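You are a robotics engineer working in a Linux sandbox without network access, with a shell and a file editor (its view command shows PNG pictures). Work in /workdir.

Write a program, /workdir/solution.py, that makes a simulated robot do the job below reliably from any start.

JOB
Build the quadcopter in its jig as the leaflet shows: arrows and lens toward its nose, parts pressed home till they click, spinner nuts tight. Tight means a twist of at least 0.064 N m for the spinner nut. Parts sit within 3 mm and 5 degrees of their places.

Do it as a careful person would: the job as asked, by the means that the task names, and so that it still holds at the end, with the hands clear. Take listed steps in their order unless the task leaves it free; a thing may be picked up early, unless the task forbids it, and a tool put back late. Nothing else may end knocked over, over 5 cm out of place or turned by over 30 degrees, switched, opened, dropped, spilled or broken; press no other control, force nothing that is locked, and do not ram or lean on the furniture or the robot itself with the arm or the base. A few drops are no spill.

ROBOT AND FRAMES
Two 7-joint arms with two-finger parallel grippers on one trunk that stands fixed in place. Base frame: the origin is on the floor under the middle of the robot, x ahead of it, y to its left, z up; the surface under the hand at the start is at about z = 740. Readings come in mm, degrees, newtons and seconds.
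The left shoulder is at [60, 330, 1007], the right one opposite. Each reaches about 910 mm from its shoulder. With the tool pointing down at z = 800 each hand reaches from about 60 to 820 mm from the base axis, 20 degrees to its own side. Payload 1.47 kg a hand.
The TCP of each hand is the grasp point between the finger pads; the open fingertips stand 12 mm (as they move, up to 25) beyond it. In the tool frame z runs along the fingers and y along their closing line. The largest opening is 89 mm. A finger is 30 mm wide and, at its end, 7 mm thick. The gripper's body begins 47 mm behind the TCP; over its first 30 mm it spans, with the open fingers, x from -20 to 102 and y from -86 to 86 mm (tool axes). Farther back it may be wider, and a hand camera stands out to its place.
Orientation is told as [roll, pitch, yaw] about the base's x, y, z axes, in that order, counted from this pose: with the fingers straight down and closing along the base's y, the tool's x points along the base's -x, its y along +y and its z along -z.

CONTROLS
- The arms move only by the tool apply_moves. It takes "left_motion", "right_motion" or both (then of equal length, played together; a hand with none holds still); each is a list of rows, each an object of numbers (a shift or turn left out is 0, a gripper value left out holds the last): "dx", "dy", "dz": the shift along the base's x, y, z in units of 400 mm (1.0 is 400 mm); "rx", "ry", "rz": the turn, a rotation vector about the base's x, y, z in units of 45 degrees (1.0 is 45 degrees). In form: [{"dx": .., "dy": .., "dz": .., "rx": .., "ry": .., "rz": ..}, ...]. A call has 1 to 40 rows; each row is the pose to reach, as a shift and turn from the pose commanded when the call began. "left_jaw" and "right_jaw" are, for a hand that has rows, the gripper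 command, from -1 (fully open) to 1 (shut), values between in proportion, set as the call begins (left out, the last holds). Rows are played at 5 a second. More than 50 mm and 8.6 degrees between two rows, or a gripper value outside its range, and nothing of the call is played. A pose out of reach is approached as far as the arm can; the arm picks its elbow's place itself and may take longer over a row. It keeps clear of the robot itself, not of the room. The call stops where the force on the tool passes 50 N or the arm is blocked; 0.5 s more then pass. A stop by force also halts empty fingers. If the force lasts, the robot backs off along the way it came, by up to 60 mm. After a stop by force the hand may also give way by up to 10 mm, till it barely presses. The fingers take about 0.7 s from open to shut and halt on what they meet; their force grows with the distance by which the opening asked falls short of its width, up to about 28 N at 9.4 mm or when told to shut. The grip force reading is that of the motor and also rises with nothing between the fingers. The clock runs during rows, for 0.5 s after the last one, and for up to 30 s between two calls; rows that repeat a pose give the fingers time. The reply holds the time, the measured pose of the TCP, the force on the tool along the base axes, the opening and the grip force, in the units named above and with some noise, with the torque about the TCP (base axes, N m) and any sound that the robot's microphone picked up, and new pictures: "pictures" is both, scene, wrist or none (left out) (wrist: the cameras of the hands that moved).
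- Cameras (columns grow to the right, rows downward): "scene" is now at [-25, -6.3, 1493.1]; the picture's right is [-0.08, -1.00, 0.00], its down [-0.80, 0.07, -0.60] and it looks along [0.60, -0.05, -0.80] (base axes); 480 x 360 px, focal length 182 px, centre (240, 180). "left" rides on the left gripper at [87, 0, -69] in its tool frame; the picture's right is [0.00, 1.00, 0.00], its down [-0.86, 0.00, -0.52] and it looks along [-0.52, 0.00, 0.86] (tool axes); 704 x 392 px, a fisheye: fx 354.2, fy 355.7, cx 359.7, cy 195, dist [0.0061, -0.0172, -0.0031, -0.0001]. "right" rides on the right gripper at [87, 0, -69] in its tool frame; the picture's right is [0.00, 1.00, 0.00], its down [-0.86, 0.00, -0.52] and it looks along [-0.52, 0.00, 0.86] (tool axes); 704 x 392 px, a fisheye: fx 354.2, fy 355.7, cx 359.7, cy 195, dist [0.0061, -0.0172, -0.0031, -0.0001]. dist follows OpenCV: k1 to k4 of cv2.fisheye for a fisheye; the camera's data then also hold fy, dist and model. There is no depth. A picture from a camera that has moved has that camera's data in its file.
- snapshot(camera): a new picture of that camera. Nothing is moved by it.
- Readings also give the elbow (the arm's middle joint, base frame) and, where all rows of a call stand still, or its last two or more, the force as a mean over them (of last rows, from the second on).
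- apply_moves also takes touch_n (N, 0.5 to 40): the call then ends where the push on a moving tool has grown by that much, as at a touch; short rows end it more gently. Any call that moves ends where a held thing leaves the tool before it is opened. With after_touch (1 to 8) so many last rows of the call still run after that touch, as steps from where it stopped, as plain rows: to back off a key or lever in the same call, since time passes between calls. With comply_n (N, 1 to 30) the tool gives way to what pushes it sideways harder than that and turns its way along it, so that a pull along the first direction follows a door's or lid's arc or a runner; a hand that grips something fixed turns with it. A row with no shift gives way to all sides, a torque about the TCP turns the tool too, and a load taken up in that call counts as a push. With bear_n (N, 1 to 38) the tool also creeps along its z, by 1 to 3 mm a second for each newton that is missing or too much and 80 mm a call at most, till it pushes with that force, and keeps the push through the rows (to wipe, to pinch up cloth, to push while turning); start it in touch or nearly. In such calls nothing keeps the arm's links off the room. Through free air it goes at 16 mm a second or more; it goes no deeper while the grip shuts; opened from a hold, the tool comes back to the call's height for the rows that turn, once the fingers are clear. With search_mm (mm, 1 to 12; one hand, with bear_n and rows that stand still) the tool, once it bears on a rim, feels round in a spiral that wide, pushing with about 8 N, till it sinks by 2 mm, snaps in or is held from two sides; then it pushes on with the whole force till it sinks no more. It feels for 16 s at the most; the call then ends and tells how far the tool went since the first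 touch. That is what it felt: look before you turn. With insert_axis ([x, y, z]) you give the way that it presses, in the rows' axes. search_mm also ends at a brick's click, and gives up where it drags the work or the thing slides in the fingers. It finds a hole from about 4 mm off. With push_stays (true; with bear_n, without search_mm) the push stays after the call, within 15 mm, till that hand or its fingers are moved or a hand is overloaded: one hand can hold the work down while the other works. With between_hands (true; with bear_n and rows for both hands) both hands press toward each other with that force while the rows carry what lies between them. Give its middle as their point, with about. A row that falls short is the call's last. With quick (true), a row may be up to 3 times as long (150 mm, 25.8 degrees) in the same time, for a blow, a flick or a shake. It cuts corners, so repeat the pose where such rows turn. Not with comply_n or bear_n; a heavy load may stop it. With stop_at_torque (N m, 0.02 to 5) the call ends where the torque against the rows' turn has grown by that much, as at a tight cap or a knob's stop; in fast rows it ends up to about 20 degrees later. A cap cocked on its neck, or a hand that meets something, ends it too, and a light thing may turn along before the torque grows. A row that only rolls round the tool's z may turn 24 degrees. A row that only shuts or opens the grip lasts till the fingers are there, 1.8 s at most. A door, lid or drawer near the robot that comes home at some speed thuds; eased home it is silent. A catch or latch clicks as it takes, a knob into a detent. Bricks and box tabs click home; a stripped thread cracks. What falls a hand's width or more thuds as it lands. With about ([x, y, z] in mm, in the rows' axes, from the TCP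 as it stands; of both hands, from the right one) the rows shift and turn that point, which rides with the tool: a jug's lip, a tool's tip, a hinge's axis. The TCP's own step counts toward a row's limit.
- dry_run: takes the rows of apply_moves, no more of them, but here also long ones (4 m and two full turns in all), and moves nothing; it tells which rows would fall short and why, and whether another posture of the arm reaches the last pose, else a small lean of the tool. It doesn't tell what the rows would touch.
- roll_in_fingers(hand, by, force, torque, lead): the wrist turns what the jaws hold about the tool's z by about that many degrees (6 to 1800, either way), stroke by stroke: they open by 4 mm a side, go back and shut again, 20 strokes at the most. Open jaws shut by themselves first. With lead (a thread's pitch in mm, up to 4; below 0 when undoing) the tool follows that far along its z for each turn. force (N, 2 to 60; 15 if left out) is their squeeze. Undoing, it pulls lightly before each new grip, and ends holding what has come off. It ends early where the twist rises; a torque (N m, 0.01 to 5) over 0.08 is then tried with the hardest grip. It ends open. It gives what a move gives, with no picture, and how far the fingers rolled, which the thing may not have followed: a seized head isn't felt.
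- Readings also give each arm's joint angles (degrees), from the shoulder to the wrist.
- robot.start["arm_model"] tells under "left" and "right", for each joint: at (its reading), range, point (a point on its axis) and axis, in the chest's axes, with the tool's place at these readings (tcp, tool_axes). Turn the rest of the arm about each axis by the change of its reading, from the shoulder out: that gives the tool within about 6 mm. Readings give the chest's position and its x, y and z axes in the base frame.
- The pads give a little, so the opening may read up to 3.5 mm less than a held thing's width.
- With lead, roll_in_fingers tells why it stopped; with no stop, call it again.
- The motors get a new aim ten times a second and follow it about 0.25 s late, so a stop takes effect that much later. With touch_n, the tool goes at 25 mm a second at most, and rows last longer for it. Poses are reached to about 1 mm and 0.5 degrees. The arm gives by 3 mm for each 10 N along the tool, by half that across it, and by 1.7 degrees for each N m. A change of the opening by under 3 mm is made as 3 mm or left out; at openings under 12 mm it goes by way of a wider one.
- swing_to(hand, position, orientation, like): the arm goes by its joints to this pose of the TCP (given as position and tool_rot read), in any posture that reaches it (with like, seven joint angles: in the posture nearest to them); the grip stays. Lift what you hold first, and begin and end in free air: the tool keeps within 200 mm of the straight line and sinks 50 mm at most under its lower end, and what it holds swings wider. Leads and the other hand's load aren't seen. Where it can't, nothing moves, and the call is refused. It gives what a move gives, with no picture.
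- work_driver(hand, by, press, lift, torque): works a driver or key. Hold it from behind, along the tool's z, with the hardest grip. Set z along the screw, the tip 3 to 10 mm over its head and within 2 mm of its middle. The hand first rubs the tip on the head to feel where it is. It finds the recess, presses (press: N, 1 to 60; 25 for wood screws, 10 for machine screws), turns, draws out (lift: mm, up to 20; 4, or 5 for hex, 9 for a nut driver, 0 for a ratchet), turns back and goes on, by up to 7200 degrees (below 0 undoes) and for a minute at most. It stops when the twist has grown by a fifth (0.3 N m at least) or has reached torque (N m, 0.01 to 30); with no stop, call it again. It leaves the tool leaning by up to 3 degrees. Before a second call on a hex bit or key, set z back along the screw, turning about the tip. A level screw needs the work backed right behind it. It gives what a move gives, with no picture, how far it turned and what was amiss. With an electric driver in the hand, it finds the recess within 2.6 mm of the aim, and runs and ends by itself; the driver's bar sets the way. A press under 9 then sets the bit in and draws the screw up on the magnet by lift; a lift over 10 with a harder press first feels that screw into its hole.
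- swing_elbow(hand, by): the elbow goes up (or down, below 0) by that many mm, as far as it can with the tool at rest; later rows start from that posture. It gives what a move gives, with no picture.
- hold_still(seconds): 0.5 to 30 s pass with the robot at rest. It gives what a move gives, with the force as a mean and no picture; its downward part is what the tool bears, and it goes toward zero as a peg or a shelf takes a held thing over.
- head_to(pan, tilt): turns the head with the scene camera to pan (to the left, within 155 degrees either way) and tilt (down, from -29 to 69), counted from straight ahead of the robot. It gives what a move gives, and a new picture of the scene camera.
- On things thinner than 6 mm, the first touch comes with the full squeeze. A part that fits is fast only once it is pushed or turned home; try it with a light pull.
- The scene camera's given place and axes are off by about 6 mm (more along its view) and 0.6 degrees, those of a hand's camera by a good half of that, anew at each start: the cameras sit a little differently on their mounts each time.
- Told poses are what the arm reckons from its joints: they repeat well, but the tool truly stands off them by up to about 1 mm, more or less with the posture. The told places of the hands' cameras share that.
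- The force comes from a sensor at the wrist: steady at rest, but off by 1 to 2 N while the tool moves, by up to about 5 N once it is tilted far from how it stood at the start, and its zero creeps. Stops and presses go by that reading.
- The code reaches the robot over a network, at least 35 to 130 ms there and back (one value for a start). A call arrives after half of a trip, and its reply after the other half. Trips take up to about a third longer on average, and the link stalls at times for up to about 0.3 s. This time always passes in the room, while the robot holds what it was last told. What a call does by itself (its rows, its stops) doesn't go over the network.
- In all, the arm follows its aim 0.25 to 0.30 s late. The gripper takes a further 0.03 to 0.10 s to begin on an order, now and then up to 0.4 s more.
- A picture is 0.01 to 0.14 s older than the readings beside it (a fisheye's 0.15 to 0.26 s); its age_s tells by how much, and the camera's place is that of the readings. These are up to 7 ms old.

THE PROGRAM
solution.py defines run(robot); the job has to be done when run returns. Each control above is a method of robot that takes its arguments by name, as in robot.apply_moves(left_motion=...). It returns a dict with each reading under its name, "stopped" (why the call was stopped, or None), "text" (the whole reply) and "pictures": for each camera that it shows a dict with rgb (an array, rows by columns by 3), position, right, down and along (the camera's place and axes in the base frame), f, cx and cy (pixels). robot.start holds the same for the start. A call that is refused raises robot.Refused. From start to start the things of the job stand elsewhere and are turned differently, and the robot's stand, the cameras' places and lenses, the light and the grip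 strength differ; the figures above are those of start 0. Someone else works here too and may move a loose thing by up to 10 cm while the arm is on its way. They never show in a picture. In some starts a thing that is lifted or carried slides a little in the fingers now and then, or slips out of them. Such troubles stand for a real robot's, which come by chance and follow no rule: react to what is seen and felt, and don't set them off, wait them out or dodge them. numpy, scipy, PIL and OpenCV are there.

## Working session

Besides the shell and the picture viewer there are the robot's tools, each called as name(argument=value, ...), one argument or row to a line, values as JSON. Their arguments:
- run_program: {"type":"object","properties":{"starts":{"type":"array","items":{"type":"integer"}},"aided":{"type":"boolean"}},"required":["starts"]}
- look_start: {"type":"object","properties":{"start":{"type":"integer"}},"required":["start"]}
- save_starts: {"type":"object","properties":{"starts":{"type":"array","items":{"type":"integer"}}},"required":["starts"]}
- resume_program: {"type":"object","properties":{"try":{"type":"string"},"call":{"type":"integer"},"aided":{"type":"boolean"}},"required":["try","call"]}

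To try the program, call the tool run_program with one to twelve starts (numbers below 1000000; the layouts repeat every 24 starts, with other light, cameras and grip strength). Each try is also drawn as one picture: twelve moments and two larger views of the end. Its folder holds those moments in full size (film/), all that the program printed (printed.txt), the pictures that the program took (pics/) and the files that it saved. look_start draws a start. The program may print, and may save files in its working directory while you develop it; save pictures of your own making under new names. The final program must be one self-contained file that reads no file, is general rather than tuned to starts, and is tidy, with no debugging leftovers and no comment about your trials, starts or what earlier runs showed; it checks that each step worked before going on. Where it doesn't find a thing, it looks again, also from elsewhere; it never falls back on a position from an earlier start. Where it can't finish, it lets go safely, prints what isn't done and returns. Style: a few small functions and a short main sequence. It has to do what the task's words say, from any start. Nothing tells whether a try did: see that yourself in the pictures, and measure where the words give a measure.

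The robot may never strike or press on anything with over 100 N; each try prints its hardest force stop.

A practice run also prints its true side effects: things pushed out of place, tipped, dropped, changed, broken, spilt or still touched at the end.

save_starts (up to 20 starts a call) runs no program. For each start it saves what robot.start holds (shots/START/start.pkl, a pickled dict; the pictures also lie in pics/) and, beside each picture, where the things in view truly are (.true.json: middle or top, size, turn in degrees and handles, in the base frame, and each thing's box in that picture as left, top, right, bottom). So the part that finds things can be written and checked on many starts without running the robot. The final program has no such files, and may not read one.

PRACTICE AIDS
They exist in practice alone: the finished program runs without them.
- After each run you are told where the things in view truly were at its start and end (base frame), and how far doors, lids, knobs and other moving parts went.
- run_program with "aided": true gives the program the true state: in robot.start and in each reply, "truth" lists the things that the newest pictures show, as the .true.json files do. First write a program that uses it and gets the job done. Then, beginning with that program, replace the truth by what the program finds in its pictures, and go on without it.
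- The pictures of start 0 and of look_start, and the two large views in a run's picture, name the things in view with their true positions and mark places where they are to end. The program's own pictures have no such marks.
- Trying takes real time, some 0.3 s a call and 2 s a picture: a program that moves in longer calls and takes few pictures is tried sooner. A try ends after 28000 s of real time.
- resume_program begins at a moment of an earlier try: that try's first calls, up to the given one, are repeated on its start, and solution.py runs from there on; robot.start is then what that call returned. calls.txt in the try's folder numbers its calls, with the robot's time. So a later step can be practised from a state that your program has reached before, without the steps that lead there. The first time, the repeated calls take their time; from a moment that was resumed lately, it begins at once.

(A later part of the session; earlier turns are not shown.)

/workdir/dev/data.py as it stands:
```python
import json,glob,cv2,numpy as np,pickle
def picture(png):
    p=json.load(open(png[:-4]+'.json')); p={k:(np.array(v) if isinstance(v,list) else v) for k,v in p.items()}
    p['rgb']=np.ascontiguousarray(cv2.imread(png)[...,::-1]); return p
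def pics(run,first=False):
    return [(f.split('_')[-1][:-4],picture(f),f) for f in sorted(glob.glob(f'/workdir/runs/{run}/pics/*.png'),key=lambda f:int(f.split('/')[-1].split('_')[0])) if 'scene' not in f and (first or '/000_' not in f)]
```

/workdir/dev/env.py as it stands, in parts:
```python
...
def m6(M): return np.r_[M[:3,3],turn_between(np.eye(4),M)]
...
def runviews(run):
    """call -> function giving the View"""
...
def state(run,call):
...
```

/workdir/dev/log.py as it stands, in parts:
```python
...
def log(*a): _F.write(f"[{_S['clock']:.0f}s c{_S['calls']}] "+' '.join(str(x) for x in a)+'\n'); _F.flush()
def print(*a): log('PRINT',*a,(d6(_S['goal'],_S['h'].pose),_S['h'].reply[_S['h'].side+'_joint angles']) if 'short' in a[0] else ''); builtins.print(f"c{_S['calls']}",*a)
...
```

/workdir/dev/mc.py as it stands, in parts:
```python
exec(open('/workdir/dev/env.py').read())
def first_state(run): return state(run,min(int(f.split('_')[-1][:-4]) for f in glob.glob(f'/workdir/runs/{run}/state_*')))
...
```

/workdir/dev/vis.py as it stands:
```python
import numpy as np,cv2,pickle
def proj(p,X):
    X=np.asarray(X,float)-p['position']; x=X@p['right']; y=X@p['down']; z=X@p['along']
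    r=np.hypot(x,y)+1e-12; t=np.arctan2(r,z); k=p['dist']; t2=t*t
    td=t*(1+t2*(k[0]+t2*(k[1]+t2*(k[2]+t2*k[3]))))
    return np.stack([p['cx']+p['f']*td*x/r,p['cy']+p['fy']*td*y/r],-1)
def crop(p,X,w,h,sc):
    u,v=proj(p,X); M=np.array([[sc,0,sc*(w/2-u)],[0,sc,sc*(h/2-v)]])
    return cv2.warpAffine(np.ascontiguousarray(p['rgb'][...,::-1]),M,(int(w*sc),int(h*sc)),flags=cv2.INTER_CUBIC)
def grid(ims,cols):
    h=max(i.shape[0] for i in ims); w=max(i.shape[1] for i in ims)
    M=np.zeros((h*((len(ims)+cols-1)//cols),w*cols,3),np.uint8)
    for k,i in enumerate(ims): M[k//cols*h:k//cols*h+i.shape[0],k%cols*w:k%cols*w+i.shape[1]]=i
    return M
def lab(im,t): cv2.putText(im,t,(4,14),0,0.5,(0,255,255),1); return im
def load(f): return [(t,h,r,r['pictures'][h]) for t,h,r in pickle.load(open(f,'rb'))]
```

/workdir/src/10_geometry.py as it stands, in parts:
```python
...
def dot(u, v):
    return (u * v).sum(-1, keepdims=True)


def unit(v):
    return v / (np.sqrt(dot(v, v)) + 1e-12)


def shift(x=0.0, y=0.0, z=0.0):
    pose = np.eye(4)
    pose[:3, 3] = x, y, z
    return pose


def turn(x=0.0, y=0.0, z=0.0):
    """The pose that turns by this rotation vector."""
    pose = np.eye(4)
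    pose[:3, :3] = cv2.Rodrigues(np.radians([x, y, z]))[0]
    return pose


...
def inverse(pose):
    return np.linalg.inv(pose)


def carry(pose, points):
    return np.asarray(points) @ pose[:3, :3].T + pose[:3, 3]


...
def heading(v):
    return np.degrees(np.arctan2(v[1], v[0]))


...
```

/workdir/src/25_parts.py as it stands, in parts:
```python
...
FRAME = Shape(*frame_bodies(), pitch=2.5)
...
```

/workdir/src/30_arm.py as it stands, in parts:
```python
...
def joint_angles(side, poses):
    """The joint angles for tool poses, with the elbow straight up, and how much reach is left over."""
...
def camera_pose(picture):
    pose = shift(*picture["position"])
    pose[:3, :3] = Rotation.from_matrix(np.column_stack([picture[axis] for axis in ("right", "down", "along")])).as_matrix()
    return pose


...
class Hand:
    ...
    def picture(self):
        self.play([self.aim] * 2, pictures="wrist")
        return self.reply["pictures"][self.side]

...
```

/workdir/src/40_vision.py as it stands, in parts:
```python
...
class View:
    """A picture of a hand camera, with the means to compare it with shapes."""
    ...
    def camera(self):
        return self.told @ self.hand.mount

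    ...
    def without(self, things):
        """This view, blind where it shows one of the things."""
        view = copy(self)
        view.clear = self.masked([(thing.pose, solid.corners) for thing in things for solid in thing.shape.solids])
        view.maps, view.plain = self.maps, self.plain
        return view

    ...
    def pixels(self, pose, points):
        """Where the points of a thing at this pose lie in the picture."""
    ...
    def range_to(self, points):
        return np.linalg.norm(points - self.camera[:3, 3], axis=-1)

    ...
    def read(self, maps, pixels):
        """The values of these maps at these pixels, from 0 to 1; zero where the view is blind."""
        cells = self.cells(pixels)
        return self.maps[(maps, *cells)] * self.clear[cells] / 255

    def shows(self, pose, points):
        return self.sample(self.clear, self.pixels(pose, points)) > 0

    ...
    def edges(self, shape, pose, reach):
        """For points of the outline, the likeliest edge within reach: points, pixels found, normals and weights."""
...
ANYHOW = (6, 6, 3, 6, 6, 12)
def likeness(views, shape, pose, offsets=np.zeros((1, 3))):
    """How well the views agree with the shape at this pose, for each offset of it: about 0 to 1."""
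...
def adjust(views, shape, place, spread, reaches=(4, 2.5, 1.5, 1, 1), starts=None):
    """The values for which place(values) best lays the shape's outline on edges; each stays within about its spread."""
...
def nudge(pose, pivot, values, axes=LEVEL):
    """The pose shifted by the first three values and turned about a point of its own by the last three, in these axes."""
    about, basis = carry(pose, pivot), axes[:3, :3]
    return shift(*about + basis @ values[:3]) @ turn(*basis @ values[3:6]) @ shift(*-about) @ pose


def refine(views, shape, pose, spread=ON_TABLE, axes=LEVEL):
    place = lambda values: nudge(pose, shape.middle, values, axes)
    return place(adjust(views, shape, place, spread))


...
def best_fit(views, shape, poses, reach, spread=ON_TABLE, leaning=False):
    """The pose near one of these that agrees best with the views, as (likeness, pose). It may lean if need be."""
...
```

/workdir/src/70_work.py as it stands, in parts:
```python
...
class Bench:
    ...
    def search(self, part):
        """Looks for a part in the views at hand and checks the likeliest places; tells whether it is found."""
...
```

```bash
cd /workdir; for r in runs/044_* runs/045_*; do echo -n "$r "; grep "\] frame \[.*rack" $r/log.txt | sed 's/.*\] frame//; s/\[array.*//; s/  */ /g' | tr '\n' '|'; echo; done; grep -h "sight\|  frame" runs/045_start74/log.txt | head -40 | sed 's/  */ /g' | cut -c1-150; diff runs/044_start60/solution.py runs/045_start74/solution.py | grep '^[<>]' | wc -l
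```

```text
runs/044_start60  [615.4 120.1 740. 0. 0. 179.9] rack [ -4.3 204.6 0. -0. -0. -0.1] | [ 615. 121. 739.9 -0. 0.1 -180. ] rack [ -4.7 205.2 0.3 -0. 0. 0. ] |
runs/044_start61  [614.6 20.7 740. 0. 0. 179.9] rack [ -2.1 204.9 0. -0. 0. -0. ] | [614.9 20.3 739.3 0.1 -0. 179.9] rack [ -2.2 205.6 0.7 0. -0. 0.1] |
runs/044_start63  [ 615.3 -78.5 740. -0. 0. -179.9] rack [ -3.6 204.5 0. 0. -0. 0. ] | [ 614.7 -79.4 741.2 -0. -0. -180. ] rack [ -3.8 204.6 -1.2 -0. 0. -0. ] |
runs/044_start65  [ 665.8 -29.3 740. -0. 0. -179.9] rack [ -3.8 204. 0.1 -0. -0. 0. ] | [ 665. -29.1 741.1 -0.1 0.1 -179.9] rack [ -4.2 205.5 -0.9 0. -0. 0. ] |
runs/044_start66  [615.3 70.4 740. 0. 0. 179.9] rack [ -4. 204.9 -0. 0. 0. 0.1] | [615.1 69.7 739.3 0.1 0. 179.8] rack [ -4.4 205. 0.7 0. 0. 0. ] |
runs/044_start67  [ 615.9 -80.2 740. -0. 0. -180. ] rack [ -4.2 204.4 0.1 -0. 0. -0.2] | [615.1 -79.7 739.3 0.1 -0. 180. ] rack [ -3.9 204.3 0.9 -0. 0. -0.2] |
runs/044_start69  [616.6 119.4 740. 0. 0. 179.9] rack [ -4.2 204.9 0. 0. 0. 0.1] | [ 614.9 120.1 740.5 -0. 0. -180. ] rack [ -4.1 204.6 -0.4 -0. 0. -0. ] |
runs/044_start70  [ 615.2 71.5 740. -0. -0. -180. ] rack [ -4.1 204.7 -0. -0. 0. -0. ] | [ 615.1 71. 739.8 -0.1 0.1 -180. ] rack [ -3.7 204.7 0.3 -0. 0. -0. ] |
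runs/045_start72  [614.4 -30.2 740. 0. -0. 179.9] rack [ -4.1 204.2 0. 0. -0. 0.1] | [614.7 -29.4 739. 0.1 -0. 180. ] rack [ -3.5 203.9 1.1 -0. -0. -0.2] |
runs/045_start73  [ 665.5 -29.3 740. -0. 0. -179.9] rack [ -4.3 203.9 0. -0. -0. 0. ] | [ 664.8 -28.8 741.3 -0. 0. -180. ] rack [ -0.2 206.1 -1.3 -0. 0. -0.3] |
runs/045_start74  [666.1 -81.1 740. 0. -0. 180. ] rack [ -4.1 204.8 0.1 -0. 0. -0.1] | [665.1 -80.2 739.1 0. -0. 179.9] rack [ -2.9 204. 1. 0. -0. 0.1] |
runs/045_start75  [615.5 120.5 740. 0. 0. 179.9] rack [ -4.2 204.7 -0. -0. -0. -0. ] | [614.3 119.6 741.5 0. -0. 179.9] rack [ -4. 204.9 -1.4 -0. 0. -0. ] |
runs/045_start76  [ 616. -79.3 740. -0. 0. -179.9] rack [ -3.9 204.3 0. -0. 0. -0.2] | [ 616. -78.7 739.6 -0. 0. -180. ] rack [ -0.8 204.3 0.5 0. -0. 0.1] |
runs/045_start77  [615.6 -81.4 740. 0. -0. 179.9] rack [ -3.5 204.6 0.1 -0. 0. 0. ] | [614.5 -81. 740.8 0.1 -0. 179.9] rack [ -3.2 205. -0.6 -0. 0. 0. ] |
runs/045_start78  [614.7 71.1 740. 0. 0. 180. ] rack [ -4.2 205.2 -0. 0. 0. 0.2] | [ 614.8 70.9 739.6 0. -0. -179.9] rack [ -1.6 203.5 0.4 -0. 0. 0.1] |
runs/045_start87  [615.3 -81. 740.1 0. -0. 180. ] rack [ -4.4 204.8 -0. -0. -0. 0. ] | [ 615. -79. 739.3 -0.1 -0. -180. ] rack [ -4.7 205.9 0.7 -0. -0. -0. ] |
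[315s c88] sight [ 2.3 -1.8 -0. 0. -0. -0.6] 0.69 motor@[ 538.2 -141.5 751.9] tilt90 truth[ 536. -139. 752.] yaw-83.0 tilt90
[348s c109] sight [ 2.6 1. -0. 0. 0. -1.2] 0.75 motor@[ 450.8 -158.7 758. ] tilt0 truth[ 449. -157. 758.] yaw108.0 tilt0
[360s c116] frame [ 0.4 -2.9 -0.4 -0. -0. -0.2]
[383s c130] sight [-0.1 0.4 -0. 0. -0. 0.5] 0.67 motor@[ 752.5 -391.8 751.9] tilt90 truth[ 751. -390. 752.] yaw-68.0 tilt90
[416s c149] sight [ 2.3 1.4 -0. 0. 0. 1.3] 0.73 motor@[ 467.5 -175.1 758. ] tilt0 truth[ 466. -173. 758.] yaw133.0 tilt0
[434s c162] frame [ 0. 0.3 -0.1 0. 0. -0. ]
[455s c176] sight [-4.6 1.1 -0. -0. 0. -0.5] 0.73 motor@[ 398.4 -261.7 751.9] tilt90 truth[ 403. -262. 752.] yaw92.0 tilt90
[459s c179] sight [ 0.3 -0.4 -0. -0. 0. -0.5] 0.73 motor@[ 398.6 -261.9 751.9] tilt90 truth[ 403. -262. 752.] yaw92.0 tilt90
[493s c198] sight [ 3.2 0.6 -0. 0. 0. -4.8] 0.75 motor@[ 453.6 -211.3 758. ] tilt0 truth[ 452. -209. 758.] yaw67.0 tilt0
[508s c206] frame [ 0.5 -2.6 -0.4 0. -0. -0.1]
[526s c217] sight [-0.9 -2.3 -0. -0. -0. -1. ] 0.64 motor@[ 801.9 -521. 751.9] tilt90 truth[ 803. -516. 752.] yaw-144.0 tilt90
[564s c240] sight [ 1.5 3.2 -0. -0. 0. -3.8] 0.83 motor@[ 451. -209.3 758. ] tilt0 truth[ 452. -210. 758.] yaw68.0 tilt0
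[593s c259] sight [ 1.3 -3.8 -0. 0. 0. 0.7] 0.73 motor@[ 451.8 -215.8 758. ] tilt0 truth[ 451. -213. 758.] yaw72.0 tilt0
[600s c264] sight [ 0.2 2.4 -0. -0. 0. 1.2] 0.74 motor@[ 452. -213.4 758. ] tilt0 truth[ 451. -213. 758.] yaw72.0 tilt0
[620s c277] frame [-3. -1.1 -0.1 -0. -0. -0.2]
[650s c295] sight [-0.5 -0.1 -0. 0. -0. -0. ] 0.85 speed controller@[507.8 -58.9 744.2] tilt0 truth[508. -59. 744.] yaw128.0 tilt0
[670s c307] frame [ 1. 1.9 -0.1 0. -0. 0.2]
[689s c317] frame [ 1.2 1.8 0. -0. -0. 0. ]
[693s c320] sight [ 1.1 1.6 -0. 0. -0. -0.2] 0.90 flight controller@[652.7 181.5 744.2] tilt0 truth[650. 179. 744.] yaw118.0 tilt0
[714s c332] frame [-1.6 1.8 -0.1 0. -0. -0.2]
[751s c352] sight [-1.2 -0.2 -0. -0. -0. 0.6] 0.79 receiver@[543.9 211.1 749. ] tilt0 truth[544. 211. 749.] yaw28.0 tilt0
[769s c364] frame [-0.5 -1.1 0.1 0. -0. 0.1]
[797s c381] sight [ 0.1 -0.2 -0. -0. 0. -0. ] 0.60 camera@[751.4 55.1 750.4] tilt0 truth[749. 55. 750.] yaw148.0 tilt0
[920s c440] sight [0.7 2.5 0. 0. 0. 1.4] 0.44 camera@[404. 0. 749.4] tilt90 truth[405. 1. 750.] yaw-130.0 tilt0
[983s c470] sight [-1.5 0. -0. 0. -0. 0.4] 0.53 camera@[405.4 -1.3 749.4] tilt90 truth[405. -1. 749.] yaw-7.0 tilt90
[1020s c492] sight [-0.2 -1.4 -0. 0. -0. -3.8] 0.44 camera@[407.4 -58.3 750.4] tilt0 truth[407. -59. 750.] yaw-90.0 tilt0
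[1033s c500] frame [ 1.9 1.1 0.1 -0. 0. -0. ]
[1062s c518] sight [ 1.5 -3.4 -0. 0. -0. -0.3] 0.77 deck@[619.5 87.4 755.6] tilt0 truth[616. 90. 755.] yaw-90.0 tilt0
[1076s c527] frame [-0.3 -1.6 -0. -0. -0. 0.1]
[1119s c543] sight [-1. -2.3 -0. -0. -0. 4. ] 0.46 puck@[ 647.7 -422.9 747.9] tilt0 
[1134s c553] frame [-0.2 -1.2 0. -0. -0. 0.2]
[1157s c567] sight [-4.6 1.8 -0. -0. 0. 0.4] 0.70 antenna@[ 595.5 -201.1 746.9] tilt86 
[1165s c572] sight [ 5.2 -2. -0. 0. 0. 0.1] 0.75 antenna@[ 600.7 -203.1 746.9] tilt86 
[1175s c578] sight [-5.3 1.8 -0. 0. 0. -0.1] 0.69 antenna@[ 595.4 -201.3 746.9] tilt86 
[1182s c583] sight [ 5.2 -1.8 -0. 0. 0. 0.2] 0.76 antenna@[ 600.6 -203.2 746.9] tilt86 
[1188s c587] sight [ 0. -0.1 -0. -0. 0. 0.1] 0.77 antenna@[ 600.6 -203.3 746.9] tilt86 
[1209s c600] frame [-0.4 0.8 -0. 0. -0. -0.1]
[1248s c614] frame [-0.4 -0. -0. 0. 0. -0.1]
[1336s c657] sight [-3.3 -1.3 -0. -0. 0. 0.6] 0.69 antenna@[ 766.7 -182.8 746.9] tilt86 
[1366s c674] sight [-1.3 6. -0. 0. 0. -0.7] 0.73 antenna@[ 479.5 -171.1 746.9] tilt86 
175
```

```bash
cd /workdir; diff runs/044_start60/solution.py runs/045_start74/solution.py | grep '^[<>]' | cut -c1-190 | head -120; cat runs/045_start74/pics/$(ls runs/045_start74/pics | grep right.json | head -1); cat runs/045_start72/pics/$(ls runs/045_start72/pics | grep right.json | head -1)
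```

```text
< COLOURS = [*HUES, "black", "grey", "white", "silver", "chrome", "ribbed", "bold", "glint"]
> COLOURS = [*HUES, "black", "grey", "white", "silver", "chrome", "ribbed", "bold", "glint", "dim", "streak", "any"]
<              *[(None, rod(r, 5, z, x=x, sides=8)) for x in (109, 59, 9, -41) for r, z in ((4.5, 16), (2, 21))],
>              *[(None, rod(r, 5, z, x=x, sides=8)) for x in (109, 59, 9, -41) for r, z in ((5.6, 16), (3, 21))],
> # For each zone on and round a nut, how much each look there speaks for it.
> NUT_LOOKS = {"rim": dict(edge=1, lengthwise=-0.37), "seam": dict(edge=1, lengthwise=-0.5),
>              "near": dict(chrome=-0.7, lengthwise=-0.3), "far": dict(streak=-0.55, bold=-0.27),
>              "ribs": dict(lengthwise=0.75), "lit ribs": dict(chrome=0.3, dim=-0.45, bold=-0.3),
>              "dome": dict(streak=-0.35), "lit dome": dict(chrome=0.55, glint=0.2, dim=-0.35, bold=-0.3),
>              "base": dict(any=0.2, dim=-0.3), "hole": dict(any=-0.8, dim=0.7, streak=1.1),
>              "underside": dict(dim=0.3, streak=-0.45)}
>     yield ramp(level, 0.9, 0.6)
>     yield ramp(abs(level - blur(level, 1.5)) / (level + 1e-3), 0.02, 0.1)
>     yield np.ones_like(level)
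<         self.clear[[0, -1]] = 0
>         self.clear[[0, -1]] = self.clear[:, [0, -1]] = 0
<         _, pixels, normals, colours, ends = self.outline(shape, pose)
<         faces = shape.faces(self.eye(pose))
>         outline, faces = self.outline(shape, pose)[1:], shape.faces(self.eye(pose))
<         if shown.sum() < 5 or ends.sum() < 5:
>         if shown.sum() < 5 or outline[-1].sum() < 5:
<         skin = self.mirror_terms if shape is NUT else self.paint_terms
<         terms = [(pixels, edge_map(normals), 1 + ends, 0.5), (pixels + 3.5 * normals, colours, ends, -0.3),
<                  *skin(shape, pose, *(column[shown] for column in faces))]
<         rows = [(at[share > 0], np.broadcast_to(maps, len(at))[share > 0], weight * share[share > 0] / max(share.sum(), 2))
<                 for at, maps, share, weight in terms]
>         terms = (self.mirror_terms if shape is NUT else self.paint_terms)(shape, pose, outline, [rows[shown] for rows in faces])
>         rows = [(at[weights != 0], np.broadcast_to(maps, len(at))[weights != 0], weights[weights != 0]) for at, maps, weights in terms]
<     def paint_terms(self, shape, pose, points, _, paint, marks):
<         """What speaks for a painted skin: each of its colours, and marks that stand out from the ground colour."""
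<         pixels, ground = self.pixels(pose, points), COLOURS.index(shape.solids[0].colour)
<         yield pixels, paint, np.bincount(paint)[paint] ** -0.5, 0.5
>     def paint_terms(self, shape, pose, outline, faces):
>         """What speaks for a painted thing: its edges, each of its colours, and marks that stand out from the ground colour."""
>         (rim, outward, colours, ends), (points, _, paint, marks) = outline, faces
>         skin, ground = self.pixels(pose, points), COLOURS.index(shape.solids[0].colour)
>         evenly = lambda shares: shares / max(shares.sum(), 2)
>         yield rim, edge_map(outward), 0.5 * evenly(1 + ends)
>         yield rim + 3.5 * outward, colours, -0.3 * evenly(ends)
>         yield skin, paint, 0.5 * evenly(np.bincount(paint)[paint] ** -0.5)
<             yield pixels, ground, paint == ground, 0.2
<             yield pixels, ground, marks & (paint == colour), -0.2
>             yield skin, ground, 0.2 * evenly(paint == ground) - 0.2 * evenly(marks & (paint == colour))
<     def mirror_terms(self, _, pose, points, normals, paint, marks):
<         """What speaks for a ribbed, polished skin: it is cool where it mirrors the ceiling, and nowhere bold."""
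<         pixels, sight = self.pixels(pose, points), unit(self.eye(pose) - points)
<         rise, ribbed = (2 * dot(sight, normals) * normals - sight) @ pose[2, :3], paint == COLOURS.index("ribbed")
>     def mirror_terms(self, _, pose, outline, faces):
>         """What speaks for a polished nut, whose looks depend on whether a spot mirrors the ceiling or the table."""
>         (rim, outward, _, ends), (points, normals, paint, hole) = outline, faces
>         skin, sight = self.pixels(pose, points), unit(self.eye(pose) - points)
>         rise, seen = (2 * dot(sight, normals) * normals - sight) @ pose[2, :3], dot(sight, normals)[:, 0]
>         dome, flat, lit = paint == COLOURS.index("chrome"), normals[:, 2] < -0.5, ramp(rise, 0.1, 0.8)
>         step = outward * self.picture["f"] / self.range_to(pose[:3, 3])
>         zones = {name: (rim + far * step, which / ends.sum())
>                  for name, far, which in (("rim", 0, ends), ("seam", 0, ~ends), ("near", 2, ends), ("far", 6, ends))}
>         for name, which in (("ribs", ~dome & ~flat), ("lit ribs", ~dome * ~flat * lit), ("dome", dome), ("lit dome", dome * lit),
>                             ("base", flat & ~hole), ("hole", hole), ("underside", ~hole * ramp(rise, 0, -0.4))):
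>             zones[name] = skin, seen * which / np.sqrt(seen.sum() * (seen @ which) + 1e-6)
<         ceiling, table = ramp(rise, 0.1, 0.8) * ~marks, ramp(rise, 0, -0.4)
<         yield pixels, COLOURS.index("chrome"), ceiling, 0.68 - 0.26 * np.average(ribbed, weights=ceiling + 1e-6)
<         yield pixels, COLOURS.index("chrome"), table, -0.3 * table.mean() ** 0.5
<         yield pixels, COLOURS.index("bold"), ~marks, -0.6
<         yield pixels, COLOURS.index("glint"), ramp(rise, 0.8, 1) * ~marks * ~ribbed, 0.15
<         for across, weight in ((axis[:, ::-1] * (1, -1), 0.6), (axis, -0.6)):
<             yield pixels, edge_map(across), ribbed, weight * ribbed.mean()
>         edges = {"edge": edge_map(outward), "lengthwise": edge_map(axis[:, ::-1] * (1, -1))}
>         for name, (pixels, shares) in zones.items():
>             for look, weight in NUT_LOOKS[name].items():
>                 yield pixels, edges[look] if look in edges else COLOURS.index(look), weight * shares
<     """The top of whatever stands on each spot of the table: the height from which bare table shows past it."""
>     """The tops of the leaflets, and of all else on the table: on each spot, the height from which bare table shows."""
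<     run = np.logical_and.accumulate(((z > TABLE) | hidden)[::-1]).sum(0)
<     depth = x - x.max() + 2 * PITCH * ndimage.median_filter(run, 21)
>     run = ndimage.median_filter(np.logical_and.accumulate(((z > TABLE) | hidden)[::-1]).sum(0), 21)
>     depth = x - x.max() + 2 * PITCH * run
<     return tops[z > TABLE]
>     leaflet = (depth > 0) & (run > 20)
>     shadow = ndimage.binary_dilation(leaflet, np.ones((5, 9)))
>     return tops[leaflet & (z > TABLE)], tops[~shadow & (z > TABLE)]
< def loose_fit(views, kind, point, ground):
<     """The pose of a part that has come to rest anyhow about this point, as (likeness, pose)."""
> def loose_fit(views, kind, point, ground, props):
>     """The pose of a part that has come to rest anyhow about this point, as (likeness, pose). It may lean on the props."""
<     return ranked([(score - 0.05, best), resting_fit(views, kind, point, list(product(kind.tilts, [0])), 6, ground(point))])[0]
>     corners = carry(best, shape.corners)
>     doubt = 0.05 if gap(corners, props).min() < 5 else 0.12 + 0.03 * abs(corners[:, 2].min() - TABLE)
>     return ranked([(score - doubt, best), resting_fit(views, kind, point, list(product(kind.tilts, [0])), 6, ground(point))])[0]
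< Grips = namedtuple("Grips", "tools widths tips costs central")
> Grips = namedtuple("Grips", "tools widths tips costs firm")
> 
> 
> def grip_at(tips, width, cost, firm):
>     """One row of a table of grips, from the pose of the point between the fingertips."""
>     return tips @ shift(z=-fingertips(width)), width, carry(tips, box(30.6, width + LEAST_PLAY + 14, 0)), cost, firm
<                 if within.max() > 0.7 and within.mean() > 0.05:
<                     tips = toward @ shift(across, 0, depth)
<                     rows.append((tips @ shift(z=-fingertips(width)), width, carry(tips, box(30.6, width + LEAST_PLAY + 14, 0)),
<                                  0.3 * rank + 2 * (1 - within.mean()) ** 2 + (0.12 / within.mean()) ** 2 + (across / 14) ** 2, abs(middle[0]) < 10))
>                 if within.max() > 0.7 and (share := within.mean()) > 0.05:
>                     cost = 0.3 * rank + 2 * (1 - share) ** 2 + (0.12 / share) ** 2 + (across / 14) ** 2
>                     rows.append(grip_at(toward @ shift(across, 0, depth), width, cost, abs(middle[0]) < 10))
>     return Grips(*map(np.array, zip(*rows)))
> 
> 
> def rough_grips(part):
>     """More ways to hold a part just as it lies: askew to its faces, so that it turns as the fingers shut."""
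>     rows, points = [], part.points
>     middles = {tuple(corners.mean(0)) for _, corners in part.kind.pinches}
>     for middle, yaw, tilt, across in product(middles, range(0, 360, 10), range(-60, 61, 10), (0, -6, 6, -11, 11)):
>         tips = shift(*carry(part.pose, middle)) @ turn(z=yaw) @ turn(y=tilt) @ DOWN @ shift(across)
>         depth = min(7, (carry(tips, box(30.6, 0, 0))[:, 2].min() - points[:, 2].min() - 0.7) / -tips[2, 2])
>         x, y, z = carry(inverse(tips), points).T
>         between = y[(abs(x) < 16.5) & (z < depth + 3)]
>         if depth > 1.5 and np.ptp(between) < FULL_OPENING - USUAL_PLAY - 2:
>             tips = inverse(part.pose) @ tips @ shift(0, (between.min() + between.max()) / 2, depth)
>             width = 2 * np.ceil(np.ptp(between) / 2)
>             rows.append(grip_at(tips, width, width / 8 + 3 / depth + (across / 14) ** 2, False))
< Move = namedtuple("Move", "cost hand start grip width end")
> Move = namedtuple("Move", "cost hand start grip width firm end")
{"position": [290.5, -268.0, 1174.8], "right": [0.0004, 1.0, -0.0029], "down": [0.8566, 0.0011, 0.5161], "along": [0.5161, -0.0027, -0.8566], "f": 354.2, "cx": 359.7, "cy": 195.0, "fy": 355.7, "dist": [0.0061, -0.0172, -0.0031, -0.0001], "model": "fisheye", "age_s": 0.181}{"position": [357.7, -336.0, 1071.8], "right": [-0.0011, 1.0, -0.0011], "down": [0.856, 0.0014, 0.5169], "along": [0.5169, -0.0004, -0.856], "f": 354.2, "cx": 359.7, "cy": 195.0, "fy": 355.7, "dist": [0.0061, -0.0172, -0.0031, -0.0001], "model": "fisheye", "age_s": 0.162}
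```

```bash
cd /workdir; cat > dev/q2.py <<'E'
exec(open('/workdir/dev/env.py').read())
run=sys.argv[1]
b=state(run,10**6); H={h.side:h for h in b.hands}
P=pics(run); V=[View(H[s],p,89) for s,p,f in P[:14]]
print([m6(h.mount) for h in b.hands], m6(b.frame.pose))
for v in V:
    sh=v.shows(b.frame.pose,FRAME.corners).mean()
    if sh<0.3: print(v.hand.side,'-',sh.round(2)); continue
    p=refine([v],FRAME,b.frame.pose,(4,4,.01,.01,.01,1))
    pts,pix,n,w=v.edges(FRAME,b.frame.pose,2); r=dot(v.pixels(b.frame.pose,pts)-pix,n)[:,0]
    print(v.hand.side,f'{sh:.2f}',v.camera[:3,3].round(),v.camera[:3,0].round(1),v.pixels(b.frame.pose,FRAME.middle).round(),(m6(p)-m6(b.frame.pose))[:2],f'{np.sqrt((w*r*r).sum()/w.sum()):.2f} {w.sum():.0f} {likeness([v],FRAME,b.frame.pose)[0]:.2f}')
E
python dev/q2.py 045_start74; python dev/q2.py 045_start76; python dev/q2.py 044_start69
```

```text
[array([ 0.6 , -1.39, -8.27, -0.07, -0.44,  0.28]), array([-0.87, -1.38, -1.7 , -0.11, -0.83, -0.09])] [665.11 -80.18 739.12   0.04  -0.04 179.9 ]
left 0.87 [ 483.  332. 1128.] [-0. -1. -0.] [654.  63.] [ 1.47 -2.96] 1.35 86 0.47
left 0.97 [ 773.  330. 1128.] [-0. -1. -0.] [664. 273.] [-0.96 -2.28] 1.41 98 0.47
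left 0.84 [ 772.   70. 1128.] [-0.3 -0.9 -0. ] [529. 240.] [0.45 0.81] 1.28 107 0.47
left 0.80 [ 552.   70. 1128.] [-0.5 -0.9 -0. ] [437.  34.] [1.19 0.47] 1.21 96 0.47
right 0.81 [ 481. -330. 1122.] [ 0. -1. -0.] [155.  39.] [0.58 0.66] 1.14 88 0.51
right 0.83 [ 772. -330. 1122.] [ 0. -1. -0.] [146. 287.] [-0.12  0.43] 1.31 96 0.50
right 0.94 [ 771.  -69. 1122.] [ 0.3 -0.9 -0. ] [338. 299.] [-0.07 -0.48] 1.26 141 0.48
right 1.00 [ 551.  -69. 1122.] [ 0.5 -0.9 -0. ] [428.  97.] [-0.3   0.07] 1.33 133 0.49
left 0.95 [ 555. -146.  964.] [-0.8  0.5 -0.3] [365. 197.] [0.09 0.26] 1.17 228 0.49
left 1.00 [686.  47. 964.] [ 0.7 -0.6  0.3] [360. 198.] [1.71 2.18] 1.85 216 0.39
left 0.84 [ 839.  259. 1120.] [-0.1 -1.  -0. ] [638. 303.] [-2.24 -2.46] 1.36 89 0.47
right 1.00 [ 659. -206.  959.] [-0.8 -0.4 -0.4] [367. 197.] [-0.67 -2.18] 2.01 235 0.41
right 0.94 [573.   3. 959.] [0.9 0.3 0.3] [366. 194.] [-0.44 -0.22] 1.46 225 0.52
right 0.44 [ 838. -421. 1113.] [-0.1 -1.  -0. ] [113. 361.] [-1.84  3.04] 1.52 53 0.44
[array([-4.02, -3.5 ,  1.4 , -0.04,  0.  ,  0.35]), array([ 5.28, -3.55,  2.65,  0.33, -0.08, -0.13])] [ 616.04  -78.72  739.6    -0.04    0.02 -179.96]
left 0.90 [ 485.  336. 1118.] [-0. -1.  0.] [664.  93.] [ 0.65 -1.99] 1.46 85 0.47
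left 0.73 [ 774.  336. 1118.] [-0. -1.  0.] [662. 309.] [-1.31 -1.96] 1.40 80 0.43
left 0.71 [ 775.   74. 1119.] [-0.3 -0.9 -0. ] [545. 285.] [0.16 0.45] 1.51 92 0.52
left 0.94 [ 556.   73. 1118.] [-0.5 -0.9 -0. ] [463.  72.] [ 0.46 -0.13] 1.09 120 0.49
right 1.00 [ 484. -335. 1117.] [ 0. -1. -0.] [138.  81.] [0.55 0.77] 1.39 107 0.49
right 0.32 [ 775. -335. 1117.] [ 0. -1. -0.] [140. 332.] [-1.05  0.02] 1.34 44 0.46
right 0.83 [ 776.  -74. 1118.] [ 0.3 -0.9 -0. ] [310. 347.] [-0.98 -0.69] 1.42 123 0.48
right 1.00 [ 556.  -73. 1118.] [ 0.5 -0.9 -0. ] [396. 145.] [0.04 0.2 ] 1.30 128 0.47
left 0.96 [ 510. -141.  957.] [-0.8  0.5 -0.3] [367. 201.] [0.15 0.19] 1.13 252 0.55
left 1.00 [637.  47. 954.] [ 0.7 -0.6  0.3] [368. 201.] [0.18 0.11] 1.16 240 0.55
left 0.85 [ 859.  260. 1103.] [-0.1 -1.   0. ] [631. 302.] [-1.87 -1.71] 1.41 90 0.45
right 1.00 [ 610. -206.  953.] [-0.8 -0.5 -0.3] [351. 203.] [-1.88 -2.3 ] 2.24 214 0.38
right 0.96 [526.   3. 956.] [0.9 0.3 0.3] [352. 201.] [-0.47 -0.  ] 1.44 229 0.53
right 0.40 [ 858. -434. 1102.] [-0.1 -1.  -0. ] [122. 355.] [-0.31 -0.55] 1.41 41 0.44
[array([ 0.02,  3.33, -5.96,  0.28, -0.17, -0.09]), array([-1.67,  3.11, -0.09, -0.24, -0.14,  0.16])] [ 614.95  120.08  740.46   -0.04    0.   -179.99]
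left 1.00 [ 478.  329. 1125.] [ 0. -1. -0.] [548.  74.] [-0.14 -0.06] 1.13 134 0.54
left - 0.24
left 0.66 [ 768.   70. 1126.] [-0.3 -0.9 -0. ] [365. 354.] [-0.99 -0.21] 1.18 117 0.51
left 1.00 [ 548.   70. 1126.] [-0.5 -0.9 -0. ] [284. 160.] [0.16 0.1 ] 1.10 143 0.48
right 0.74 [ 479. -327. 1121.] [-0. -1.  0.] [42. 97.] [0.28 1.68] 1.26 72 0.48
right 0.58 [ 769. -328. 1121.] [-0. -1.  0.] [ 44. 303.] [-0.34  1.68] 1.18 67 0.43
right 0.76 [ 769.  -69. 1120.] [ 0.3 -0.9 -0. ] [153. 267.] [0.11 0.43] 1.41 102 0.50
right 0.86 [ 548.  -69. 1120.] [ 0.5 -0.9 -0. ] [232.  53.] [-0.    0.35] 1.24 119 0.51
left 0.93 [524.  35. 964.] [-0.9  0.2 -0.3] [362. 194.] [-0.39 -0.38] 1.15 260 0.53
left 1.00 [604. 244. 964.] [ 0.8 -0.4  0.3] [357. 193.] [-0.26 -0.1 ] 1.14 255 0.55
left - 0.13
right 0.98 [643.   2. 960.] [-0.7 -0.7 -0.3] [363. 192.] [0.21 0.18] 1.37 265 0.54
right 0.91 [504. 169. 959.] [0.8 0.5 0.3] [360. 188.] [0.39 0.04] 1.04 239 0.54
right 0.90 [ 853. -209. 1106.] [ 0.1 -1.  -0. ] [ 86. 285.] [-0.46  0.15] 1.29 96 0.47
```

```bash
cd /workdir; cat > dev/q3.py <<'E'
exec(open('/workdir/dev/env.py').read())
from scipy.optimize import least_squares
run=sys.argv[1]
b=state(run,10**6); H={h.side:h for h in b.hands}
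P=pics(run); V=[View(H[s],dict(p),89) for s,p,f in P[:14]]; V=[v for v in V if v.shows(b.frame.pose,FRAME.corners).mean()>0.5]
C=[]
for v in V:
    p=best_fit([v],FRAME,[b.frame.pose],6,ANYHOW)[1]; p=refine([v],FRAME,p,ANYHOW); C.append(v.edges(FRAME,p,1))
base=[dict(v.picture) for v in V]
def res(x,use):
    pose=nudge(b.frame.pose,FRAME.middle,x[:6]); out=[]
    for k,h in enumerate(b.hands): m=x[6+10*k:12+10*k]; h.mount=shift(*m[:3])@turn(*m[3:])
    for v,B,(pts,pix,n,w) in zip(V,base,C):
        f,cx,cy,k1=x[12+10*(v.hand.side=='right'):][:4]*use
        v.picture.update(f=B['f']*(1+f/100),fy=B['fy']*(1+f/100),cx=B['cx']+cx,cy=B['cy']+cy,dist=[B['dist'][0]+k1/100,*B['dist'][1:]])
        out.append(np.sqrt(w)*dot(v.pixels(pose,pts)-pix,n)[:,0])
    return out
sp=np.array([10,10,.3,.05,.05,3]+[5,5,5,.5,.5,.5,1,4,4,1]*2)
for use in np.zeros(4),np.array([1,0,0,0]),np.ones(4):
    r=least_squares(lambda x:np.concatenate([*res(x,use),x/sp]),np.zeros(26),loss='soft_l1',f_scale=1); R=res(r.x,use)
    print(f'{r.cost:.0f}',r.x[:6],'\n  ',r.x[6:16],'\n  ',r.x[16:],'\n  ',np.array([np.sqrt((a*a).sum()/c[3].sum()) for a,c in zip(R,C)]))
E
python dev/q3.py 045_start74; python dev/q3.py 045_start76; python dev/q3.py 044_start69
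```

```text
1144 [ 2.22 -0.29 -7.35 -0.08  0.07  0.02] 
   [ 1.34 -4.64 -0.98 -0.19 -0.62  0.28  0.   -0.   -0.   -0.  ] 
   [-3.7  -5.28  3.95 -0.38 -0.24 -0.1   0.    0.    0.    0.  ] 
   [1.22 1.23 1.14 1.07 1.08 1.53 1.06 1.   1.26 1.26 1.27 1.5  1.28]
1099 [ 2.23 -0.33 -7.37 -0.08  0.09  0.09] 
   [-0.36 -4.35 -3.82 -0.13 -0.22  0.28  1.04  0.    0.    0.  ] 
   [-4.22 -5.54  6.19 -0.42 -0.12 -0.11 -0.7   0.    0.    0.  ] 
   [1.24 1.25 1.05 0.88 1.03 1.48 1.1  0.94 1.29 1.18 1.28 1.47 1.28]
1059 [ 2.32 -0.31 -7.73 -0.07  0.11  0.06] 
   [-0.31 -4.24 -6.66  0.04 -0.69  0.28  2.4  -2.9  -0.71 -1.11] 
   [-4.51 -5.9   5.46  0.22  0.5  -0.02 -0.09  3.33 -4.19 -1.01] 
   [1.15 1.12 1.22 0.87 0.97 1.35 1.1  0.89 1.25 1.21 1.13 1.46 1.27]
1205 [ 0.31 -0.63 -3.27 -0.03  0.04 -0.06] 
   [-3.58 -5.73  4.17 -0.19 -0.09  0.41 -0.    0.    0.   -0.  ] 
   [ 1.91 -5.3   4.96  0.09  0.54 -0.08  0.    0.    0.    0.  ] 
   [1.44 1.35 1.2  1.18 1.49 1.33 1.01 1.2  1.22 1.39 1.66 1.35]
1188 [ 0.3  -0.65 -3.29 -0.03  0.05 -0.01] 
   [-4.71 -5.67  2.33 -0.18  0.18  0.41  0.72 -0.    0.    0.  ] 
   [ 1.68 -5.39  5.8   0.08  0.6  -0.09 -0.29  0.    0.    0.  ] 
   [1.46 1.35 1.22 1.06 1.47 1.37 0.98 1.24 1.19 1.37 1.63 1.36]
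1146 [ 0.37 -0.66 -3.61 -0.02  0.06 -0.07] 
   [-4.57 -5.7   0.46 -0.16 -0.78  0.45  1.67 -5.74  0.1  -0.8 ] 
   [ 1.36 -5.8   4.84  0.68  0.46 -0.    0.51 -1.27 -4.12 -1.46] 
   [1.34 1.28 1.31 0.99 1.32 1.29 0.98 1.21 1.23 1.27 1.63 1.36]
845 [-0.36  0.06  1.16 -0.09 -0.    0.02] 
   [-0.01  4.25 -6.9   0.37 -0.17 -0.12 -0.   -0.    0.   -0.  ] 
   [-1.66  3.55 -1.   -0.26 -0.11  0.21  0.    0.    0.    0.  ] 
   [0.88 1.08 0.83 1.13 1.02 1.4  1.25 0.98 0.97 1.29 1.01 1.25]
844 [-0.35  0.06  1.14 -0.09 -0.    0.02] 
   [ 0.06  4.18 -6.46  0.36 -0.18 -0.12 -0.14 -0.   -0.    0.  ] 
   [-1.69  3.54 -0.92 -0.26 -0.1   0.21 -0.03  0.    0.    0.  ] 
   [0.88 1.08 0.83 1.13 1.02 1.4  1.25 0.99 0.97 1.29 1.01 1.25]
820 [-0.3   0.05  0.98 -0.09  0.01 -0.03] 
   [ 0.06  4.03 -6.6  -0.02  0.26 -0.06 -0.    2.65  2.17 -0.23] 
   [-1.09  3.7  -4.73 -0.04 -0.57  0.24  1.75 -1.94 -1.03 -1.34] 
   [0.87 1.05 0.83 1.07 0.99 1.4  1.2  0.98 0.95 1.24 1.01 1.18]
```

```bash
cd /workdir; cat > dev/q4.py <<'E'
exec(open('/workdir/dev/env.py').read())
run=sys.argv[1]; b=state(run,10**6); H={h.side:h for h in b.hands}
F=b.frame.pose; true=shift(round(F[0,3]/5)*5,round(F[1,3]/10)*10,740)@turn(z=180)
R=runviews(run); V=[(0,View(H[s],dict(p),89)) for s,p,f in pics(run)[:8]]+[(c,R[c]()) for c in R if c<int(sys.argv[2])]
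rows=[]
for c,v in V:
    v.hand.mount=H[v.hand.side].mount
    if v.shows(F,FRAME.corners).mean()<0.4 or v.range_to(F[:3,3])>450: continue
    u=v.pixels(F,FRAME.middle)
    if np.hypot(*(u-(360,195)))>200: continue
    if c>60: v=v.without([p for p in state(run,max(c,130)).parts if p.seat is not None])
    s,p=best_fit([v],FRAME,[F],6,ANYHOW); p=refine([v],FRAME,p,ANYHOW)
    # in told camera axes
    seen=carry(inverse(v.camera)@p,FRAME.middle); exp=carry(inverse(v.told)@true,FRAME.middle)
    tool=v.told@inverse(v.hand.lens); q=joint_angles(v.hand.side,tool)[0]
    d=seen-exp; along_=unit(exp); lat=d-(d@along_)*along_
    rot=Rotation.from_matrix((inverse(v.camera)@p)[:3,:3]@(inverse(v.told)@true)[:3,:3].T).as_rotvec(degrees=True)
    rows.append((v.hand.side,q[6],f'c{c} {s:.2f} px{u.round()} r{np.linalg.norm(exp):.0f} lat{lat[:2].round(1)} depth{d@along_:.1f} rot{rot.round(1)} q{q.round()[[0,1,3,4,5,6]]} age{v.picture["age_s"]}'))
for s,_,t in sorted(rows): print(s[0],t)
E
python dev/q4.py 045_start74 520
```

```text
l c332 0.41 px[360. 226.] r142 lat[ 2.3 -2.9] depth8.5 rot[-0.7  0.4 -0.1] q[  36.   56.   58.   -7.   58. -141.] age0.238
l c28 0.49 px[365. 197.] r214 lat[1.2 0.7] depth9.4 rot[-0.2  0.5 -0.2] q[ 36.  35.  88.  -1.  37. -82.] age0.213
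l c0 0.48 px[529. 240.] r385 lat[-2.1 -1.4] depth8.6 rot[-0.8  1.2  0. ] q[20. 27. 85.  0. 37. -0.] age0.23
l c0 0.51 px[437.  34.] r387 lat[-1.3  2.8] depth7.7 rot[-0.8  0.8 -0.1] q[ 28. -11. 134.   0.  27.  -0.] age0.226
l c307 0.31 px[362. 239.] r143 lat[-1.1 -1. ] depth7.9 rot[-2.2  0.8 -0.2] q[35. 63. 44. -3. 69. 36.] age0.233
l c317 0.48 px[365. 209.] r159 lat[-1.1 -0.6] depth8.1 rot[ 0.5  0.7 -0.1] q[35. 60. 46. -3. 69. 36.] age0.233
l c500 0.40 px[362. 119.] r107 lat[-1.   1.3] depth7.3 rot[-1.6  1.4  0.2] q[37. 53. 62.  0. 64. 36.] age0.227
l c31 0.49 px[360. 198.] r215 lat[ 1.  -1.7] depth7.3 rot[-0.3  0.6 -0.1] q[32. 35. 89.  2. 37. 82.] age0.225
r c41 0.53 px[366. 194.] r214 lat[3.1 0.3] depth4.0 rot[0.2 0.  0. ] q[ 25.  21. 110.  -2.  29. -81.] age0.19
r c422 0.43 px[425. 318.] r248 lat[2.5 0.3] depth4.8 rot[2.2 0.5 1. ] q[ 32.  23. 112.  -2.  25. -66.] age0.205
r c0 0.49 px[338. 299.] r354 lat[ 6.9 -1.1] depth6.7 rot[-2.7 -0.8  0.1] q[20. 27. 86. -0. 37.  0.] age0.194
r c0 0.48 px[428.  97.] r357 lat[5.6 1.7] depth4.6 rot[-1.6  0.2  0.3] q[ 28. -12. 134.  -0.  27.   1.] age0.196
r c420 0.49 px[525. 206.] r203 lat[3.6 1.7] depth5.3 rot[ 0.5 -0.  -0.2] q[ 30.  25. 108.  -1.  27.   1.] age0.185
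r c424 0.53 px[413.  58.] r156 lat[6.4 1. ] depth3.4 rot[0.  0.5 0.4] q[ 28.  23. 112.   2.  25.  66.] age0.179
r c38 0.51 px[367. 197.] r216 lat[ 6.5 -1.4] depth2.9 rot[0.3 0.6 0.3] q[ 20.  21. 110.   1.  29.  82.] age0.178
```

```bash
cd /workdir; cat > dev/q5.py <<'E'
exec(open('/workdir/dev/env.py').read())
import re
def sights(run):
    M={c:(s,meta,mount) for c,s,meta,op,pose,mount,cast,lens in pickle.load(open(f'/workdir/runs/{run}/views.pkl','rb'))}; out=[]
    for l in open(f'runs/{run}/log.txt'):
        m=re.search(r'c(\d+)\].*sight .*\] ([\d.]+) (.*)@\[(.*?)\] tilt\d+ truth\[(.*?)\]',l)
        if m and m[3] not in('antenna','camera','deck','nut') and int(m[1]) in M:
            p,t=np.array(m[4].split(),float),np.array(m[5].split(),float); s,meta,mount=M[int(m[1])]
            if abs(p-t).max()<10: out.append((s,camera_pose(meta),carry(inverse(camera_pose(meta)@mount),p),p,t))
    return out
def score(S,mounts):
    E={'left':[],'right':[]}
    for s,told,ray,p,t in S:
        C=told@mounts[s]; d=C[:3,:3]@ray; q=C[:3,3]+d*(p[2]-C[2,3])/d[2]; E[s].append((q-t)[:2])
    return [(np.sqrt((np.array(e)**2).sum(1).mean()),np.sqrt(np.var(e,0).sum())) for e in E.values()]
def cal(views,hand,frame,zs,reaches=(3,2,1.5,1,1,1)):
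    views=[v for v in views if v.hand is hand and v.shows(frame,FRAME.corners).mean()>0.5]
    starts=[best_fit([v],FRAME,[frame],12,ANYHOW)[1] for v in views]
    def place(x): hand.mount=shift(*x[6:9])@turn(*x[9:]); return nudge(frame,FRAME.middle,x)
    return place(adjust(views,FRAME,place,[10,10,zs,.05,.05,3,5,5,5,.5,.5,.5],reaches,starts))
def one(run):
    b=state(run,10**6); H={h.side:h for h in b.hands}; S=sights(run); F=shift(*b.frame.pose[:2,3],740)@turn(z=heading(b.frame.pose[:3,0]))
    out=[score(S,{s:h.mount for s,h in H.items()})]; V=[View(H[s],p,89) for s,p,f in pics(run)[:14]]
    for zs in .3,.03:
        fr=[cal(V,h,F,zs) for h in b.hands]; out.append(score(S,{s:h.mount for s,h in H.items()}))
    return run,np.array(out),[m6(f)[:3] for f in fr]
if __name__=='__main__':
    from multiprocessing import Pool
    A=[]
    with Pool(2) as pool:
        for run,o,fr in pool.imap(one,[r.split('/')[1] for r in sorted(glob.glob('runs/04[45]_*'))]): A.append(o); print(run,'|'.join(' '.join(f'{a:.1f}/{b:.1f}' for a,b in r) for r in o),fr,flush=True)
    print(np.sqrt((np.array(A)**2).mean((0,2))))
E
time python dev/q5.py
```

```text
044_start60 0.7/0.5 1.3/0.6|0.8/0.5 1.2/0.6|0.8/0.5 1.2/0.6 [array([614.59, 120.93, 740.  ]), array([615.53, 120.9 , 740.  ])]
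044_start61 1.0/1.0 0.8/0.6|0.8/0.7 0.7/0.4|0.8/0.7 0.7/0.4 [array([614.7 ,  20.52, 740.  ]), array([614.74,  19.93, 740.  ])]
044_start63 0.7/0.5 1.6/0.6|1.3/1.1 1.4/0.5|1.3/1.1 1.4/0.5 [array([615.57, -80.02, 740.  ]), array([614.44, -78.77, 740.  ])]
044_start65 0.8/0.8 0.7/0.7|0.6/0.5 1.3/0.9|0.6/0.5 1.2/0.9 [array([665.22, -29.61, 740.  ]), array([665.54, -28.51, 740.  ])]
044_start66 0.6/0.5 1.9/1.7|0.7/0.6 1.5/1.0|0.7/0.6 1.5/1.0 [array([614.68,  69.96, 740.  ]), array([615.57,  69.03, 740.  ])]
044_start67 1.2/1.0 0.9/0.6|1.1/0.5 0.7/0.4|1.1/0.5 0.7/0.4 [array([614.29, -79.41, 740.  ]), array([615.39, -80.14, 740.  ])]
044_start69 0.7/0.6 0.5/0.5|0.7/0.5 0.7/0.7|0.7/0.5 0.8/0.7 [array([614.75, 119.79, 740.  ]), array([615.41, 120.36, 740.  ])]
044_start70 0.7/0.5 0.8/0.5|0.7/0.5 0.7/0.5|0.7/0.5 0.7/0.5 [array([615.13,  71.08, 740.  ]), array([615.05,  70.92, 740.  ])]
045_start72 0.6/0.5 1.0/1.0|1.1/0.6 1.0/0.8|1.1/0.6 1.0/0.8 [array([614.29, -28.87, 740.  ]), array([614.53, -29.99, 740.  ])]
045_start73 1.1/0.8 1.4/0.6|0.9/0.5 1.3/0.7|0.8/0.5 1.3/0.7 [array([665.62, -29.37, 740.  ]), array([664.52, -27.98, 740.  ])]
045_start74 2.8/1.8 3.2/2.7|1.3/0.7 2.2/0.7|1.3/0.7 2.2/0.7 [array([665.73, -78.71, 740.  ]), array([663.54, -81.76, 740.  ])]
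045_start75 1.6/0.8 2.7/2.6|1.6/0.6 1.8/1.7|1.6/0.6 1.8/1.7 [array([614.45, 118.72, 740.  ]), array([614.91, 120.53, 740.  ])]
045_start76 1.7/0.6 3.0/3.0|1.6/0.5 0.9/0.7|1.6/0.5 0.9/0.7 [array([616.17, -78.5 , 740.  ]), array([614.12, -79.98, 740.  ])]
045_start77 2.4/0.9 1.5/1.2|2.1/0.8 1.0/0.8|2.1/0.8 0.9/0.8 [array([613.88, -81.5 , 740.  ]), array([615.13, -80.64, 740.  ])]
045_start78 0.7/0.7 1.8/1.6|0.8/0.7 1.4/0.6|0.8/0.7 1.4/0.6 [array([615.17,  71.21, 740.  ]), array([613.36,  70.46, 740.  ])]
045_start87 0.9/0.4 2.1/2.0|1.3/0.3 0.6/0.5|1.3/0.3 0.6/0.5 [array([614.41, -78.6 , 740.  ]), array([615.2 , -80.16, 740.  ])]
[[1.56 1.22]
 [1.19 0.71]
 [1.19 0.71]]
real	0m45.170s
user	1m23.973s
sys	0m1.440s
```

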